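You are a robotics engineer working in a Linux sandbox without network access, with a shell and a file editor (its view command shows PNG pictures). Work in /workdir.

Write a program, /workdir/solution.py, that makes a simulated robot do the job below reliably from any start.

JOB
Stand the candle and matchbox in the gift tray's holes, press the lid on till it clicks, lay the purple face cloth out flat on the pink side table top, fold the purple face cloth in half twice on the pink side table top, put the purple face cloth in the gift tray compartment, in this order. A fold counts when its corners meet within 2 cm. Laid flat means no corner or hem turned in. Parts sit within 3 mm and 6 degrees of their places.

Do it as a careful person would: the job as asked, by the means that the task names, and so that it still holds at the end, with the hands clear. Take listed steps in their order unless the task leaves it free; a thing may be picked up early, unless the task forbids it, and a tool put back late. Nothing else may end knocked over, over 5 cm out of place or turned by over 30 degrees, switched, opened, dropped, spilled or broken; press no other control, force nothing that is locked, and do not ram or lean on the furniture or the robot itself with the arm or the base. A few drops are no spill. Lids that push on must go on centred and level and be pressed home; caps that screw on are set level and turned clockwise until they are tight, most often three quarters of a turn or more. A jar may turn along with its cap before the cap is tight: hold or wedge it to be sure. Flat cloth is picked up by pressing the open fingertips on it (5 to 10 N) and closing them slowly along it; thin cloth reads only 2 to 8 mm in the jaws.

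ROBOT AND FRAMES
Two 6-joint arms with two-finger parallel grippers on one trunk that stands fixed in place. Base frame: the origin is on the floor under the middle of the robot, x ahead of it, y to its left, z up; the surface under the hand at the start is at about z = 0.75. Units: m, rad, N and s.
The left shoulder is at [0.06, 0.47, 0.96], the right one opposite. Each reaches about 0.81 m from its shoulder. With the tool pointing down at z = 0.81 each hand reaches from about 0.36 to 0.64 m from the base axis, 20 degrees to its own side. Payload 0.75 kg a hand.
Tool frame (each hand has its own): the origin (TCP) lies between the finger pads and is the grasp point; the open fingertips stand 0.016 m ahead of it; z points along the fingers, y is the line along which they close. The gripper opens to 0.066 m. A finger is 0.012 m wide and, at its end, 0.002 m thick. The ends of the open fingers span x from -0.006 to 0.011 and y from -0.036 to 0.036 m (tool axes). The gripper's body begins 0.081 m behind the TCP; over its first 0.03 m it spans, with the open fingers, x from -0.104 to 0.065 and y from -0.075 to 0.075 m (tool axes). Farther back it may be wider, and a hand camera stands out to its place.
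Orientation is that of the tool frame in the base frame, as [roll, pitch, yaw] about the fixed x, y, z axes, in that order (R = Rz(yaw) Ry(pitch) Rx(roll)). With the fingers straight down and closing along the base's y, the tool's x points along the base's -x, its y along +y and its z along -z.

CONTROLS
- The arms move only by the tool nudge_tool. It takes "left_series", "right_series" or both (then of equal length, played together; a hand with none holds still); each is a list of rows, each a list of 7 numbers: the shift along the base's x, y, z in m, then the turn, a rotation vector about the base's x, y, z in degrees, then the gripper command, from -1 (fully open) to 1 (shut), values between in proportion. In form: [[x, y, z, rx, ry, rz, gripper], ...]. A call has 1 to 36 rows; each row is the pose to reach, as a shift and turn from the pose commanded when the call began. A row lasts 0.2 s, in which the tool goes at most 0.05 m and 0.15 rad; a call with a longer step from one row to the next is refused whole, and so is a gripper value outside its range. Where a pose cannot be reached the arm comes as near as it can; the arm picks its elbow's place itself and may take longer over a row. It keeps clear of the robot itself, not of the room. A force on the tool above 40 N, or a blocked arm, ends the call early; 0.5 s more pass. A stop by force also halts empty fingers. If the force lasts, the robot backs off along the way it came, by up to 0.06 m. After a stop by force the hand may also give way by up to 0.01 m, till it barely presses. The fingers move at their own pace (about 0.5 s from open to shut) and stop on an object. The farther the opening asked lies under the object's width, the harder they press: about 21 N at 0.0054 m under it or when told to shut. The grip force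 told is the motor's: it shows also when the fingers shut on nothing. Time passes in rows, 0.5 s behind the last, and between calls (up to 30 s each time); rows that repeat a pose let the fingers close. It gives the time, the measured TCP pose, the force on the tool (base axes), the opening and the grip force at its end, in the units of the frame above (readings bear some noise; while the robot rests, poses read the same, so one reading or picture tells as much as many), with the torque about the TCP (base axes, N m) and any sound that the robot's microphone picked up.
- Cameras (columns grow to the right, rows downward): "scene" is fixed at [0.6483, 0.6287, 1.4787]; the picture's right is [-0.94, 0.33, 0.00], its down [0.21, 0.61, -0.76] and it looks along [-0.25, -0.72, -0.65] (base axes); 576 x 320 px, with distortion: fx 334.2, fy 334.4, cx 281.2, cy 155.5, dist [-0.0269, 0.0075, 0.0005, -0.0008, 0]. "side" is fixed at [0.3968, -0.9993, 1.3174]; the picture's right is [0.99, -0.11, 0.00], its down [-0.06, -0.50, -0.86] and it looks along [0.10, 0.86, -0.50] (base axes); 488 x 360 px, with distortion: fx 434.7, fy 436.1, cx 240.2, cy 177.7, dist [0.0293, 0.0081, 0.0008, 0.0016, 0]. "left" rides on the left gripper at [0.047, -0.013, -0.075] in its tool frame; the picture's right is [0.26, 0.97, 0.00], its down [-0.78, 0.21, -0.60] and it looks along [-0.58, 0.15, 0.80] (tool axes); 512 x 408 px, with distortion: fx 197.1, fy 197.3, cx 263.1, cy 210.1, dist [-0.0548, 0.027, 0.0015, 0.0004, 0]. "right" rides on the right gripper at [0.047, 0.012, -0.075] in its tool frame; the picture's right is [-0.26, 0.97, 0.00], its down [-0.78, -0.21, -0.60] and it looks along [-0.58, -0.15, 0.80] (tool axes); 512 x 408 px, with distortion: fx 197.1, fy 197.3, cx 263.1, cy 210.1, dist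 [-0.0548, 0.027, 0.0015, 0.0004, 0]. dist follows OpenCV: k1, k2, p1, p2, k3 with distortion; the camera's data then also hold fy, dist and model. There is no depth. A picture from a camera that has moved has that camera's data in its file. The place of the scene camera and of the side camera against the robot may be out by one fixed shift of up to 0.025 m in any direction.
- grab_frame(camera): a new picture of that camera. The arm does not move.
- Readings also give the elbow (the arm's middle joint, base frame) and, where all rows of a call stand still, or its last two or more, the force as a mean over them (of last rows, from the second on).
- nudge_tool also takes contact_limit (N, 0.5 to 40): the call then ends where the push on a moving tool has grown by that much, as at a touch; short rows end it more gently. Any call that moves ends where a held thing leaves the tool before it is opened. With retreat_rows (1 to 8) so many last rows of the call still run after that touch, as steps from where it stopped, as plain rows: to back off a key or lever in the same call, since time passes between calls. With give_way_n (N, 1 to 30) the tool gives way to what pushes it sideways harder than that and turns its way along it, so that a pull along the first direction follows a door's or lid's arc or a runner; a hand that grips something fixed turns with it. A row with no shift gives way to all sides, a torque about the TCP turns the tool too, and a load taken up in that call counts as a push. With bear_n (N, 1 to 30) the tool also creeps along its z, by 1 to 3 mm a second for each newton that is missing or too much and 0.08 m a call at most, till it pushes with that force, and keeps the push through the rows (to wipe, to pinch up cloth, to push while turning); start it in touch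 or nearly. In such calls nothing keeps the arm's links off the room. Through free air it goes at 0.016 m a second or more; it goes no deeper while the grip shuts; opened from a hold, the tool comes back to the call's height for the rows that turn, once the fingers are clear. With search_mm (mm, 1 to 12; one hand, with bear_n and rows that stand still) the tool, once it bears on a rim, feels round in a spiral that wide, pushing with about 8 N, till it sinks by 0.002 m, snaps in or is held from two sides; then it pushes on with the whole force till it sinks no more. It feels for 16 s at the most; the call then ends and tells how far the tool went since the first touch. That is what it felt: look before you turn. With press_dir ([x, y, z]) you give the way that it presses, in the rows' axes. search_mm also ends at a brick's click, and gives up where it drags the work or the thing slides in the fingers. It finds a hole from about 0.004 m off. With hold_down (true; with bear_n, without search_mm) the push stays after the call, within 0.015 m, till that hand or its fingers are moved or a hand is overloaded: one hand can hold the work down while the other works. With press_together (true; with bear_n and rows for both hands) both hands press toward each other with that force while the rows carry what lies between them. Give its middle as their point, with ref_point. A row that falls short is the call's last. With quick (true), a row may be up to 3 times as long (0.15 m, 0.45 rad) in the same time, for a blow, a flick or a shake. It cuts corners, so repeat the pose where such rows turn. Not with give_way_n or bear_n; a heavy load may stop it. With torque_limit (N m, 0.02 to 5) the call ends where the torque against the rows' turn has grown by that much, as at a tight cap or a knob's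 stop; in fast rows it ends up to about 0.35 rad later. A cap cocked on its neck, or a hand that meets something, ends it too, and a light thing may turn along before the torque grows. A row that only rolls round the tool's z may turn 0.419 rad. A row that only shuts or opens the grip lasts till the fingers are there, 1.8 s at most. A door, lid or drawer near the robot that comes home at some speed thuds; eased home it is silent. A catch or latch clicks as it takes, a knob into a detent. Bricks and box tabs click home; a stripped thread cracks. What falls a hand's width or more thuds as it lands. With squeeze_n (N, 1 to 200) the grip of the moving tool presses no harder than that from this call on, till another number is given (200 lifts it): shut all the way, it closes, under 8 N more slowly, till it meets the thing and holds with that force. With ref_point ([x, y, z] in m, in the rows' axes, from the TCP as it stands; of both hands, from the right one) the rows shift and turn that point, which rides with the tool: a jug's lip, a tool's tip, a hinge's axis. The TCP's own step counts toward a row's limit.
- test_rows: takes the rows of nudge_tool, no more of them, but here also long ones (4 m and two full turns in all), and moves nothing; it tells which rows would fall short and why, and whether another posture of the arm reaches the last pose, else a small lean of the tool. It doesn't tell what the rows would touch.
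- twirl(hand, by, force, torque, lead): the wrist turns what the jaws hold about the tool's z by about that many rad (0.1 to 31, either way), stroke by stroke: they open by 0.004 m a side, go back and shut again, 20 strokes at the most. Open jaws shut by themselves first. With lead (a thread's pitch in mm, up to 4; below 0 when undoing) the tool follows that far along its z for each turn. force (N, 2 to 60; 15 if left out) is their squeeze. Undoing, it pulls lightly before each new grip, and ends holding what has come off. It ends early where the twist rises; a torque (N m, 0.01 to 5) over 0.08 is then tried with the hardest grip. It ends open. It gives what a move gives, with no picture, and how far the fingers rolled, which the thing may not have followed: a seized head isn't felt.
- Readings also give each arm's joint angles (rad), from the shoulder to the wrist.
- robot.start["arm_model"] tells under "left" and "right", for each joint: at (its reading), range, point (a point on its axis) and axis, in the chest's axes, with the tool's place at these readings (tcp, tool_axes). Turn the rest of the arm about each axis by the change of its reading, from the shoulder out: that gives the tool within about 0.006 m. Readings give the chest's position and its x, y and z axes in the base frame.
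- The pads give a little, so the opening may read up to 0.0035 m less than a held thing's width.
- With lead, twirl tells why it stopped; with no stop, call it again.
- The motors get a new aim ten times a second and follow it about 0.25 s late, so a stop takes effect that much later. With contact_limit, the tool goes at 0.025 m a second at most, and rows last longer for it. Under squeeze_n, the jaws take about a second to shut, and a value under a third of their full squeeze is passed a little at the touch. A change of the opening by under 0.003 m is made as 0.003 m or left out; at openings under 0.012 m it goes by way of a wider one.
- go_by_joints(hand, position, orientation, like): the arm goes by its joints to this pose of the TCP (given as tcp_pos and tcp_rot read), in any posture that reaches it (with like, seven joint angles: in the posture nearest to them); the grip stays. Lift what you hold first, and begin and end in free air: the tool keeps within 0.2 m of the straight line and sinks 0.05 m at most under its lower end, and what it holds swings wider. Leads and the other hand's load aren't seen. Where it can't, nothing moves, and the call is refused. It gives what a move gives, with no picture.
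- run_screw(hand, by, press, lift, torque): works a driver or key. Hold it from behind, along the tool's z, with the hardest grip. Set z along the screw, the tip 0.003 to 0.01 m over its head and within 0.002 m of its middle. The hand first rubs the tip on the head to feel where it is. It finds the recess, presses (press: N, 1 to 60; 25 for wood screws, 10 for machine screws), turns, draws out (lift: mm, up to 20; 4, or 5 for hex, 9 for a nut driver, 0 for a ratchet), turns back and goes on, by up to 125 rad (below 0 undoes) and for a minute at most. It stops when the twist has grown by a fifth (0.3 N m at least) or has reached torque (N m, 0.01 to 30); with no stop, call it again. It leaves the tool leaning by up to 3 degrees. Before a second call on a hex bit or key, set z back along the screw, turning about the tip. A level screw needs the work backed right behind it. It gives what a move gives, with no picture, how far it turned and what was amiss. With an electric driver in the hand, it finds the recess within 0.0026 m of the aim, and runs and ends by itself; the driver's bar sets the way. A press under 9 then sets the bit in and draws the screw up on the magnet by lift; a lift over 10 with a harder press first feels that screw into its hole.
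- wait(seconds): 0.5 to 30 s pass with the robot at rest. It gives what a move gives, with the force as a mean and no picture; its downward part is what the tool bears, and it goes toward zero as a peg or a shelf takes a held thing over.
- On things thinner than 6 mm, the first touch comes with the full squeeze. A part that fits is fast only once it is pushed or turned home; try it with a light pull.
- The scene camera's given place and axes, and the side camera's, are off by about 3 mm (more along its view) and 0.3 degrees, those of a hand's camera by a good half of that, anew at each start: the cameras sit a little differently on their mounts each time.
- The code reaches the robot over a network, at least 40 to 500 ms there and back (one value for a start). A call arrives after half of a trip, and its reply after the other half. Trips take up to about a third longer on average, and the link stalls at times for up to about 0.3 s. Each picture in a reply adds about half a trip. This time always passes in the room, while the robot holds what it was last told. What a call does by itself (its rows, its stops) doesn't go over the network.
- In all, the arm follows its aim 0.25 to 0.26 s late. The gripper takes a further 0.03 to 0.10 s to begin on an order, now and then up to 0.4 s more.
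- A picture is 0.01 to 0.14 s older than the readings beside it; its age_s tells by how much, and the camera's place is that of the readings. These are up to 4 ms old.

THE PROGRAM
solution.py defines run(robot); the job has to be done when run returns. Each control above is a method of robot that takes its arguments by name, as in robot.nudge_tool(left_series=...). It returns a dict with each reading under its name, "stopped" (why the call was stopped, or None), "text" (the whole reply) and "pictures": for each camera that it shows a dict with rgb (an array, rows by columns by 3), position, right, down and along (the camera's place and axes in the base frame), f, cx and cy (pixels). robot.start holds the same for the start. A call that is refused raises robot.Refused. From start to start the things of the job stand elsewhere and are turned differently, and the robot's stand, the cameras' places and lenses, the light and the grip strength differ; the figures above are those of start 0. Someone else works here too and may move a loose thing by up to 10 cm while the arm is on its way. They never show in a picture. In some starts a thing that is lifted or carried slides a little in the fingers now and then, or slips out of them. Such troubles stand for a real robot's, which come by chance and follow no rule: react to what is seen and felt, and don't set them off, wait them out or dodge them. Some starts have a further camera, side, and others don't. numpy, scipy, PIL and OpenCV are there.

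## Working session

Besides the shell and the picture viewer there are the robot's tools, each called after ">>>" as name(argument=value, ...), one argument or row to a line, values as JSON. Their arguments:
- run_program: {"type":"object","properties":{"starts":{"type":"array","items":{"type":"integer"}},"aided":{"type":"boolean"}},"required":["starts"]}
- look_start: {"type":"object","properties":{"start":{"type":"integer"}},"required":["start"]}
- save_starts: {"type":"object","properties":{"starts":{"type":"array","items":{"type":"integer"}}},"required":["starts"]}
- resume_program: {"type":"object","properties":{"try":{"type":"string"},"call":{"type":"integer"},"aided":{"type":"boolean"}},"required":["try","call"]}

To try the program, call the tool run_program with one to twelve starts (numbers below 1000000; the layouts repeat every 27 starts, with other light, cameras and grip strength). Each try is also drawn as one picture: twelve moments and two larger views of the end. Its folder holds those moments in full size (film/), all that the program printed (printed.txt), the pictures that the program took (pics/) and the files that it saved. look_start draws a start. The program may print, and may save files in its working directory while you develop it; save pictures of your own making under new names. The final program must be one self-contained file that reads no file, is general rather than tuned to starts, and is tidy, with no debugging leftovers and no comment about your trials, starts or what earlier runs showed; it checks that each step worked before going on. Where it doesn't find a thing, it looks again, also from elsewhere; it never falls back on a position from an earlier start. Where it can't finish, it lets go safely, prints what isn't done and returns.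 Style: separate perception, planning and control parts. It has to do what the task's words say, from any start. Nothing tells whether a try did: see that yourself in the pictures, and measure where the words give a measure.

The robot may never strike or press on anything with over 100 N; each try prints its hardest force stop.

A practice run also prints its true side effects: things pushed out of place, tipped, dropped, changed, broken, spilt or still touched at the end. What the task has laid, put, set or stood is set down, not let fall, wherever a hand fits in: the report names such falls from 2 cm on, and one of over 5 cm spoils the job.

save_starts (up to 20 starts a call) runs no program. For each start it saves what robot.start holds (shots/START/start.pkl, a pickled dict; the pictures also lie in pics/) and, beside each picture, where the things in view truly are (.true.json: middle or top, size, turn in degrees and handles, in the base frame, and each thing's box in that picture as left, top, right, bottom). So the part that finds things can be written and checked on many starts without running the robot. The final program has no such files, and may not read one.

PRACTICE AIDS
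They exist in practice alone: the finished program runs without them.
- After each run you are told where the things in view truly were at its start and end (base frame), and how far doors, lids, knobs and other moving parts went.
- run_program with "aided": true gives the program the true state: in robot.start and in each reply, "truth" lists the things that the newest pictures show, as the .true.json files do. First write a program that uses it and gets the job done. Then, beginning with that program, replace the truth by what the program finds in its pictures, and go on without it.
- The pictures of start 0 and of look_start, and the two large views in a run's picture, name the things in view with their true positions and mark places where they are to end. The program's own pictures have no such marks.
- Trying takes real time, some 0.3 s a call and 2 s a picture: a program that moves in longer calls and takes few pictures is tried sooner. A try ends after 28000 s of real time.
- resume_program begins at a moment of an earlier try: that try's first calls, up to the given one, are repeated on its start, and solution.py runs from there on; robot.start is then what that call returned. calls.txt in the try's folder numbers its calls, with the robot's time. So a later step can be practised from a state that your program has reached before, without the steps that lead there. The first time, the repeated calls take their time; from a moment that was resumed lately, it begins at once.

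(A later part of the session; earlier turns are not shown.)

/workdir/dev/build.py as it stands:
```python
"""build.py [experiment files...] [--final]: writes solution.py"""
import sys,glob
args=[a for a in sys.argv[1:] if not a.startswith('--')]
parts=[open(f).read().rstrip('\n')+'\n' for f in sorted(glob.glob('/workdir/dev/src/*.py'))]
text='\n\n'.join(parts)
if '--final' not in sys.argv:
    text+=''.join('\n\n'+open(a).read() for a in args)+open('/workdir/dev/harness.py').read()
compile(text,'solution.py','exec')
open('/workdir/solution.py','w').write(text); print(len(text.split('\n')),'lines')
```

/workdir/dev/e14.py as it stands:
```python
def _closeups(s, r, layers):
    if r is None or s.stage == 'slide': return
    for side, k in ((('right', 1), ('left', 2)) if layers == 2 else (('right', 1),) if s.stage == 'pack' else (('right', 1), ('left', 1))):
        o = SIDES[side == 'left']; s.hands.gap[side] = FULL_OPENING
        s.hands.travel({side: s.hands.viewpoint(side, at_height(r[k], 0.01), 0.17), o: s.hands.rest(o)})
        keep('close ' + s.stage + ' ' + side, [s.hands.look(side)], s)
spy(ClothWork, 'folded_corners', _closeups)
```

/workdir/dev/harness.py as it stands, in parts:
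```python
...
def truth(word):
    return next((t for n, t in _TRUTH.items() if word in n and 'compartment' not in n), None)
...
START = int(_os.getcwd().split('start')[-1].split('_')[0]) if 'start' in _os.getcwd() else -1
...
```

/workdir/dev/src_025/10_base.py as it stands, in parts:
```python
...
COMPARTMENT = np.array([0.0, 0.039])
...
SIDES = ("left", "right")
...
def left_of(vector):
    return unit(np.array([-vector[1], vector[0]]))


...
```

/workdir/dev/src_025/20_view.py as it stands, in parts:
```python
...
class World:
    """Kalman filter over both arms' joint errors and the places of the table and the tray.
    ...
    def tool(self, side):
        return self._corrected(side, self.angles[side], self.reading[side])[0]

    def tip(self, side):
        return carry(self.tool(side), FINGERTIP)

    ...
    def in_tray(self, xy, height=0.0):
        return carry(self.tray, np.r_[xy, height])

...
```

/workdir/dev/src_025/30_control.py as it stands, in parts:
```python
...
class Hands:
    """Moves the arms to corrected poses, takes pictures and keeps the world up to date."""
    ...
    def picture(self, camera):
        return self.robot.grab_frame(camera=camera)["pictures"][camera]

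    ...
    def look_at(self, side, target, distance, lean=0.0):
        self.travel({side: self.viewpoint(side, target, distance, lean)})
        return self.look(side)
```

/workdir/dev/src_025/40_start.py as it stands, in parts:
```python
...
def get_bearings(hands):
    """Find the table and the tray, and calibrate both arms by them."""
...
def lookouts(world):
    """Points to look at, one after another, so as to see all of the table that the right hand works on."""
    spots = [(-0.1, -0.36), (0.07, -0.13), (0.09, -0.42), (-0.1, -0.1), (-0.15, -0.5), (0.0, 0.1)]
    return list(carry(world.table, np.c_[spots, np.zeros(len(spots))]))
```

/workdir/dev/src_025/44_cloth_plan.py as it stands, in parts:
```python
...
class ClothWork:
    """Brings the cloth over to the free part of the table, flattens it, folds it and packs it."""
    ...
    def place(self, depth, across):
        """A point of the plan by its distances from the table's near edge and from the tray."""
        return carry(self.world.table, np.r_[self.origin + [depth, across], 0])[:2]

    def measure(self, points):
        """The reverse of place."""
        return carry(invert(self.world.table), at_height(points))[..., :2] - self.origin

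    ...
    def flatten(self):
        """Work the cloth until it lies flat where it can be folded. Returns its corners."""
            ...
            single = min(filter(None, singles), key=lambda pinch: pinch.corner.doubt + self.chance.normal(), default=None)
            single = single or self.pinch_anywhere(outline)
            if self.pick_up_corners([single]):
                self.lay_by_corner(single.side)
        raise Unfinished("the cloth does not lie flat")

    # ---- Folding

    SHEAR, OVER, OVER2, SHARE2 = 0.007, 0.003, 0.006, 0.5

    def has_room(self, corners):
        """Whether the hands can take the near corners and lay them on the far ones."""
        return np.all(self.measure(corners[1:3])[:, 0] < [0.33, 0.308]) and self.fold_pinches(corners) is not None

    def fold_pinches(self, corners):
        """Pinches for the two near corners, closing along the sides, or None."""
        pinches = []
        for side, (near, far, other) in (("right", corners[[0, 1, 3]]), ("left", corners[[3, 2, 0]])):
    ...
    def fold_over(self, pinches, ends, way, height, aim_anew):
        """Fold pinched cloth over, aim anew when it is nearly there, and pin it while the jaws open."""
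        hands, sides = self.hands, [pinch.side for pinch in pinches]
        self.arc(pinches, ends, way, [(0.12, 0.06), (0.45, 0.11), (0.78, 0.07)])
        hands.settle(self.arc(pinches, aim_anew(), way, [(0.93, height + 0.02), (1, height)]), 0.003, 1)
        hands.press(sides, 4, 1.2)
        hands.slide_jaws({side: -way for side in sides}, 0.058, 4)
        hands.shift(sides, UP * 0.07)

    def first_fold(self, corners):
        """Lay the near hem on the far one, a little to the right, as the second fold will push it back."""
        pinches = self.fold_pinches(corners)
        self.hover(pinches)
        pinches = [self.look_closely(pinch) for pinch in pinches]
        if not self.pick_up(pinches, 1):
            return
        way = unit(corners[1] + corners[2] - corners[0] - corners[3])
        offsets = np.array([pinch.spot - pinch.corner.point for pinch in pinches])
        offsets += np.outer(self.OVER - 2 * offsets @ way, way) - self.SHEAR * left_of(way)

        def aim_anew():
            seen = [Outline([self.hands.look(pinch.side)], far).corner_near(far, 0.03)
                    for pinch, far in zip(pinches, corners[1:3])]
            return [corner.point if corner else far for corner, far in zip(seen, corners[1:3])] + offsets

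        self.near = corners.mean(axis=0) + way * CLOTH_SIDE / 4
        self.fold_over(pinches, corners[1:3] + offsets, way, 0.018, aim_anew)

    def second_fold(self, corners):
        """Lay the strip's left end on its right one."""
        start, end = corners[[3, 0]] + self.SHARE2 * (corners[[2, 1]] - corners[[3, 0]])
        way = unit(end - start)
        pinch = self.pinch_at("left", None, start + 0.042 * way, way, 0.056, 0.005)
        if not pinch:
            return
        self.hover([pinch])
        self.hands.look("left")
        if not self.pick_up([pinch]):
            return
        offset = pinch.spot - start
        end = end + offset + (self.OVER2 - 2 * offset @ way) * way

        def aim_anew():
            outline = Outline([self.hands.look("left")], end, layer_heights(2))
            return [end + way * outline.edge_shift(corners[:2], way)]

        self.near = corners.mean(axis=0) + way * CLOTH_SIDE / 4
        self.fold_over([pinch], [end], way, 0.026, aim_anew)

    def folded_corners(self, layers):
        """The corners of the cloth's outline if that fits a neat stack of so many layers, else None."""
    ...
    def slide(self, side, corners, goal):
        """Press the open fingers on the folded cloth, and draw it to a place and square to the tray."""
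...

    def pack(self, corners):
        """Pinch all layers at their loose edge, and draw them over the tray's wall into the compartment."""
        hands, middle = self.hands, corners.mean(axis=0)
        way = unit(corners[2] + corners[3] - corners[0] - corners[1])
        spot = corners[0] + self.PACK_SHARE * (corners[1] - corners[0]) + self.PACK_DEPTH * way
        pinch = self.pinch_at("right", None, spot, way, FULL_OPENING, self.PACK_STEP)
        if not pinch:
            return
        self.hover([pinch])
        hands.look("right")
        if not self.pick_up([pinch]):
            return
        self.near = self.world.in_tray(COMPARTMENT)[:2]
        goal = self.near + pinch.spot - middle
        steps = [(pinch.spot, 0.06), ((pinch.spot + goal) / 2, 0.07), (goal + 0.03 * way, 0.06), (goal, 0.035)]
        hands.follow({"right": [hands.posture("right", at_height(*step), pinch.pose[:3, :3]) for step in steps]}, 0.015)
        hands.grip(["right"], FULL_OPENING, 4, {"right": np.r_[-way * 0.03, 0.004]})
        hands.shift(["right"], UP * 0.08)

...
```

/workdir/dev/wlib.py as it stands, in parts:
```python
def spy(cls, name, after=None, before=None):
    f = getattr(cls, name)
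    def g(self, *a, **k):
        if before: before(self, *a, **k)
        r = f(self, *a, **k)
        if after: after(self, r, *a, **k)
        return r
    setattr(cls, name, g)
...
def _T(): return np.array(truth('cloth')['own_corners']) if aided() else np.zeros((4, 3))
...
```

View /workdir/dev/m.png

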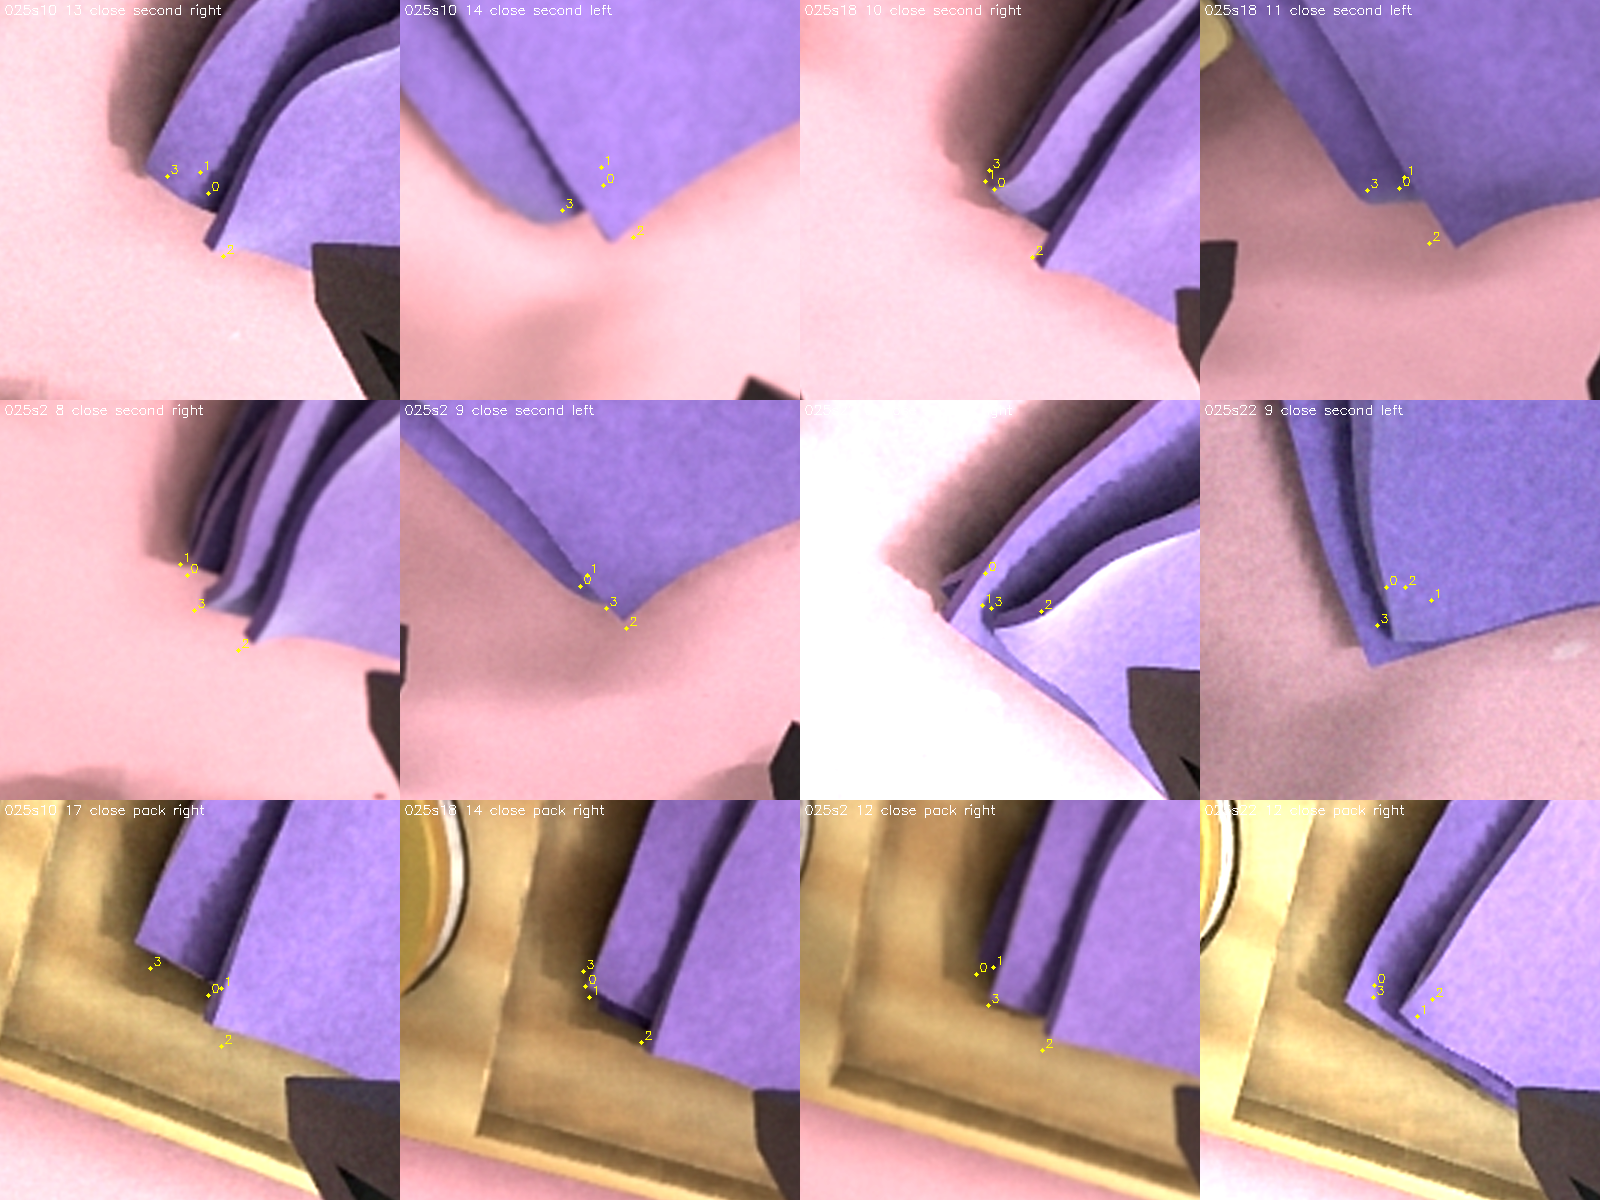

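```bash
cd /workdir && grep -A3 -B6 "#242" runs/025_start22/trace.txt | cut -c1-330; grep -B3 -A12 "SLIP" runs/025_start18/trace.txt | grep -v "grab_frame" | cut -c1-150 | head -60
```

```text
SURVEY 4 1 0.28 0.789 [210,71,194,70,203,61,202,62] [137,132,146,134] 4.6
R slide  16
  #238 t355.8 l n10 [ -15.3  257.4 -135.1] g-1.00 -> [0.3739, 0.3662, 0.9691] F[3.6, -2.3, 0.4] w0.0655 0.0 | r n10 [  56.9  243.3 -105. ] g-1.00 -> [0.4302, 0.0315, 0.8645] F[-5.9, -8.2, 1.1] w0.0657 0.0   
  #239 grab_frame {'camera': 'right'}
  #240 t359.0 r n10 [  1.6  -3.8 -94.9] g-1.00 -> [0.4315, 0.0314, 0.7775] F[0.8, 0.5, 1.8] w0.0657 0.1   
  #241 t360.5 r n4 [0. 0. 0.] g-1.00 -> [0.4314, 0.0313, 0.7756] F[-5.5, -6.0, 12.4] w0.0661 0.1 {'bear_n': 7, 'press_dir': [0, 0, -1]}  
  #242 t361.5 r n4 [ 0.2 39.6  0. ] g1.00 -> [0.4318, 0.0306, 0.774] F[-0.4, -0.2, 1.8] w0.0535 0.0 {'bear_n': 7, 'press_dir': [0, 0, -1]} STOP stopped in row 2 (right hand): the force on the tool passed its limit at 40 N (the readings are from after the stop); the commanded pose is now the measured one stops so far: 1, the hard
  #243 t363.6 r n1 [0. 0. 0.] g1.00 -> [0.4313, 0.0339, 0.7771] F[2.7, 4.1, 3.4] w0.0112 19.7   stops so far: 1, the hardest at 40 N
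  #244 t364.8 r n2 [ 2.4  2.9 46.1] g1.00 -> [0.4294, 0.031, 0.8057] F[0.9, 2.1, -2.1] w0.0103 18.1   stops so far: 1, the hardest at 40 N
R w True [10.3]
  #39 t57.0 r n4 [ -0.4   0.2 -12.3] g1.00 -> [0.4542, -0.2755, 0.7995] F[1.1, -0.7, 2.1] w0.0546 20.0   
  #40 t58.9 r n5 [0. 0. 0.] g1.00 -> [0.4553, -0.2747, 0.7994] F[-1.9, -0.7, 7.3] w0.0546 20.0 {'bear_n': 5, 'press_dir': [0, 0, -1]}  
R SLIP candle [2.3,-3.2,39.9] est-true [-1.1,-1.3,2.1]
  #42 t61.7 r n3 [0. 0. 0.] g-1.00 -> [0.455, -0.2741, 0.7992] F[-1.4, 0.5, 1.2] w0.0658 0.1   
  #43 t63.6 r n5 [-31.5 -18.2  63.3] g-1.00 -> [0.4215, -0.2922, 0.8534] F[4.1, 1.5, -2.3] w0.0658 0.0   
  #44 t65.4 r n4 [13.6  2.8 61.3] g-1.00 -> [0.4307, -0.2901, 0.9147] F[-4.3, -2.5, -0.5] w0.0658 0.0   
TRACK candle tray 0.99 ('[1.9,-0.5,0,0,0,0]', 'est-true', '[2,-0.1,0]')
R candle  45 [0,0,31] 0
  #46 t68.3 r n7 [150.2 -22.3 117.2] g-1.00 -> [0.5851, -0.3086, 1.031] F[-10.2, -2.5, -4.1] w0.0658 0.1   
TRACK matchbox tray 1.00 ('[1,0.7,0,0,0,-95.5]', 'est-true', '[0,-0.3,0.5]')
TRACK lid tray 1.00 ('[-0.3,0.5,0,0,0,0]', 'est-true', '[0.2,-0.6,0]')
GRASP matchbox lean 0.33 yaw -65 gap 0.031 room 0.056
  #48 t73.1 r n15 [  26.4   39.6 -155.2] g0.06 -> [0.6117, -0.2747, 0.8753] F[-9.6, -6.3, -1.2] w0.0308 0.0   
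--
  #71 t103.9 r n4 [ -7.6  -3.2 -17.3] g1.00 -> [0.3569, -0.2767, 0.7944] F[-1.8, -1.7, 13.1] w0.0143 19.4   
  #72 t105.8 r n5 [0. 0. 0.] g1.00 -> [0.3567, -0.2772, 0.7933] F[2.0, 0.2, 5.1] w0.014 19.5 {'bear_n': 5, 'press_dir': [0, 0, -1]}  
R SLIP matchbox [3.5,-6,125] est-true [-1.6,-4.7,3.8]
R nothome matchbox 73
  #74 t108.5 r n5 [ 4.4  1.6 30.6] g1.00 -> [0.3499, -0.2807, 0.8098] F[-0.3, 0.1, -6.0] w0.014 18.9   
JAWS matchbox [-1.3,1.3,-27.4] est-true [-8,-6.6,2.5]
  #76 t110.1 r n1 [-1.6 -0.1 -9.4] g1.00 -> [0.3552, -0.2768, 0.8104] F[-0.5, 0.6, 2.2] w0.014 19.1   
  #77 t111.3 r n1 [10.4  4.6 16.5] g1.00 -> [0.3589, -0.2733, 0.8179] F[-0.9, 0.6, -3.4] w0.0143 18.7   
  #78 t112.4 r n1 [-11.7  -8.5 -17.8] g1.00 -> [0.3556, -0.279, 0.8119] F[0.7, 0.3, 2.2] w0.014 19.4   
SETTLED [0.6,2.4,2,8.5,-3.1,12.3]
JAWS matchbox [-1.3,1.5,14] est-true [-0.4,-1.2,1.8]
  #80 t114.1 r n1 [-1.1  4.2  0.3] g1.00 -> [0.3544, -0.2753, 0.8107] F[1.4, 0.9, 2.8] w0.014 18.9   
  #81 t115.3 r n1 [ 9.1  2.3 13.6] g1.00 -> [0.3554, -0.2755, 0.8154] F[-0.8, 0.3, -2.9] w0.014 19.0   
```

```bash
cd /workdir && python3 - <<'EOF'
p='dev/src/44_cloth_plan.py'; s=open(p).read()
s=s.replace('''    SHEAR, OVER, OVER2, SHARE2 = 0.007, 0.003, 0.006, 0.5
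''','''    AIM1, AIM2, SHARE2 = np.array([[0.006, -0.01], [0.006, -0.01]]), np.array([0.012, 0.0]), 0.5
    RELEASE = 0.058
''')
s=s.replace('''        offsets += np.outer(self.OVER - 2 * offsets @ way, way) - self.SHEAR * left_of(way)
''','''        offsets += self.AIM1 @ [way, left_of(way)] - 2 * np.outer(offsets @ way, way)
''')
s=s.replace('''        end = end + offset + (self.OVER2 - 2 * offset @ way) * way
''','''        end = end + offset + self.AIM2 @ [way, left_of(way)] - 2 * (offset @ way) * way
''')
s=s.replace("for side in sides}, 0.058, 4)","for side in sides}, self.RELEASE, 4)")
s=s.replace('''    def pack(self, corners):''','''    def pack(self, corners):''')
open(p,'w').write(s)
EOF
cat > dev/e15.py <<'EOF'
REC = []
def rec(cw, tag, look=True, **k):
    if look: cw.hands.picture('scene')
    w = cw.world
    REC.append(dict(tag=tag, rep=cw.rep, start=START, T=_T()[cw.idx], tips=np.array([w.tip(s) for s in SIDES[::-1]]), tools=[w.tool(s) for s in SIDES[::-1]], widths=[w.opening[s] for s in SIDES[::-1]], tray=w.tray, table=w.table, n=cw.hands.robot.n, **k))
    _pk.dump(REC, open('rec.pkl', 'wb'))
CW = []
def _staged(): return CW and getattr(CW[0], 'stage', '') in ('first', 'second', 'pack')
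spy(ClothWork, 'pick_up', lambda s, r, pinches, *a: _staged() and rec(s, s.stage + ' lifted', spots=[p.spot for p in pinches], seen=[p.corner and p.corner.point for p in pinches], inward=[p.inward for p in pinches]))
spy(Hands, 'slide_jaws', before=lambda s, still, gap, force: _staged() and gap > 0 and rec(CW[0], CW[0].stage + ' low'))
spy(ClothWork, 'arc', lambda s, r, pinches, ends, way, steps: len(steps) == 2 and rec(s, s.stage + ' aim', False, ends=np.array(ends), way=way))
def run(robot):
    hands = Hands(robot, World(robot.start)); get_bearings(hands); w = hands.world; hands.look_at('right', lookouts(w)[1], 0.37)
    cw = ClothWork(hands); CW.append(cw); rng = np.random.default_rng(START); U = lambda a, b: rng.uniform(a, b) / 1e3
    for cw.rep in range(7):
        if robot.n > 700: break
        cw.stage = ''; corners = cw.flatten()
        a = U(-15, -3); cw.AIM1 = np.array([[U(-2, 14), a + U(-4, 4)], [U(-2, 14), a + U(-4, 4)]]); cw.AIM2 = np.array([U(6, 20), U(-8, 6)])
        cw.SHARE2, cw.RELEASE, cw.PACK_STEP, cw.PACK_SHARE = rng.choice([0.5, 0.6]), rng.choice([0.046, 0.058]), rng.choice([0.014, 0.022]), rng.choice([0.5, 0.7])
        rec(cw, 'flat', False, box=corners, aim1=cw.AIM1, aim2=cw.AIM2, share2=cw.SHARE2, release=cw.RELEASE, step=cw.PACK_STEP, share=cw.PACK_SHARE, open=truth('cloth')['lies_open'])
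        cw.first_fold(corners); box = cw.folded_corners(2); rec(cw, 'first', False, box=box)
        if box is None: continue
        cw.RELEASE = 0.058; cw.second_fold(box); box = cw.folded_corners(4); rec(cw, 'second', False, box=box)
        if box is None: continue
        cw.slide('left', box, cw.place(cw.measure(w.in_tray(COMPARTMENT)[:2])[0], 0.118)); box = cw.folded_corners(4); rec(cw, 'slide', False, box=box)
        if box is None: continue
        cw.pack(box); box = cw.folded_corners(4); rec(cw, 'pack', False, box=box)
EOF
python3 dev/build.py dev/wlib.py dev/e14.py dev/e15.py
```

```text
2077 lines
```

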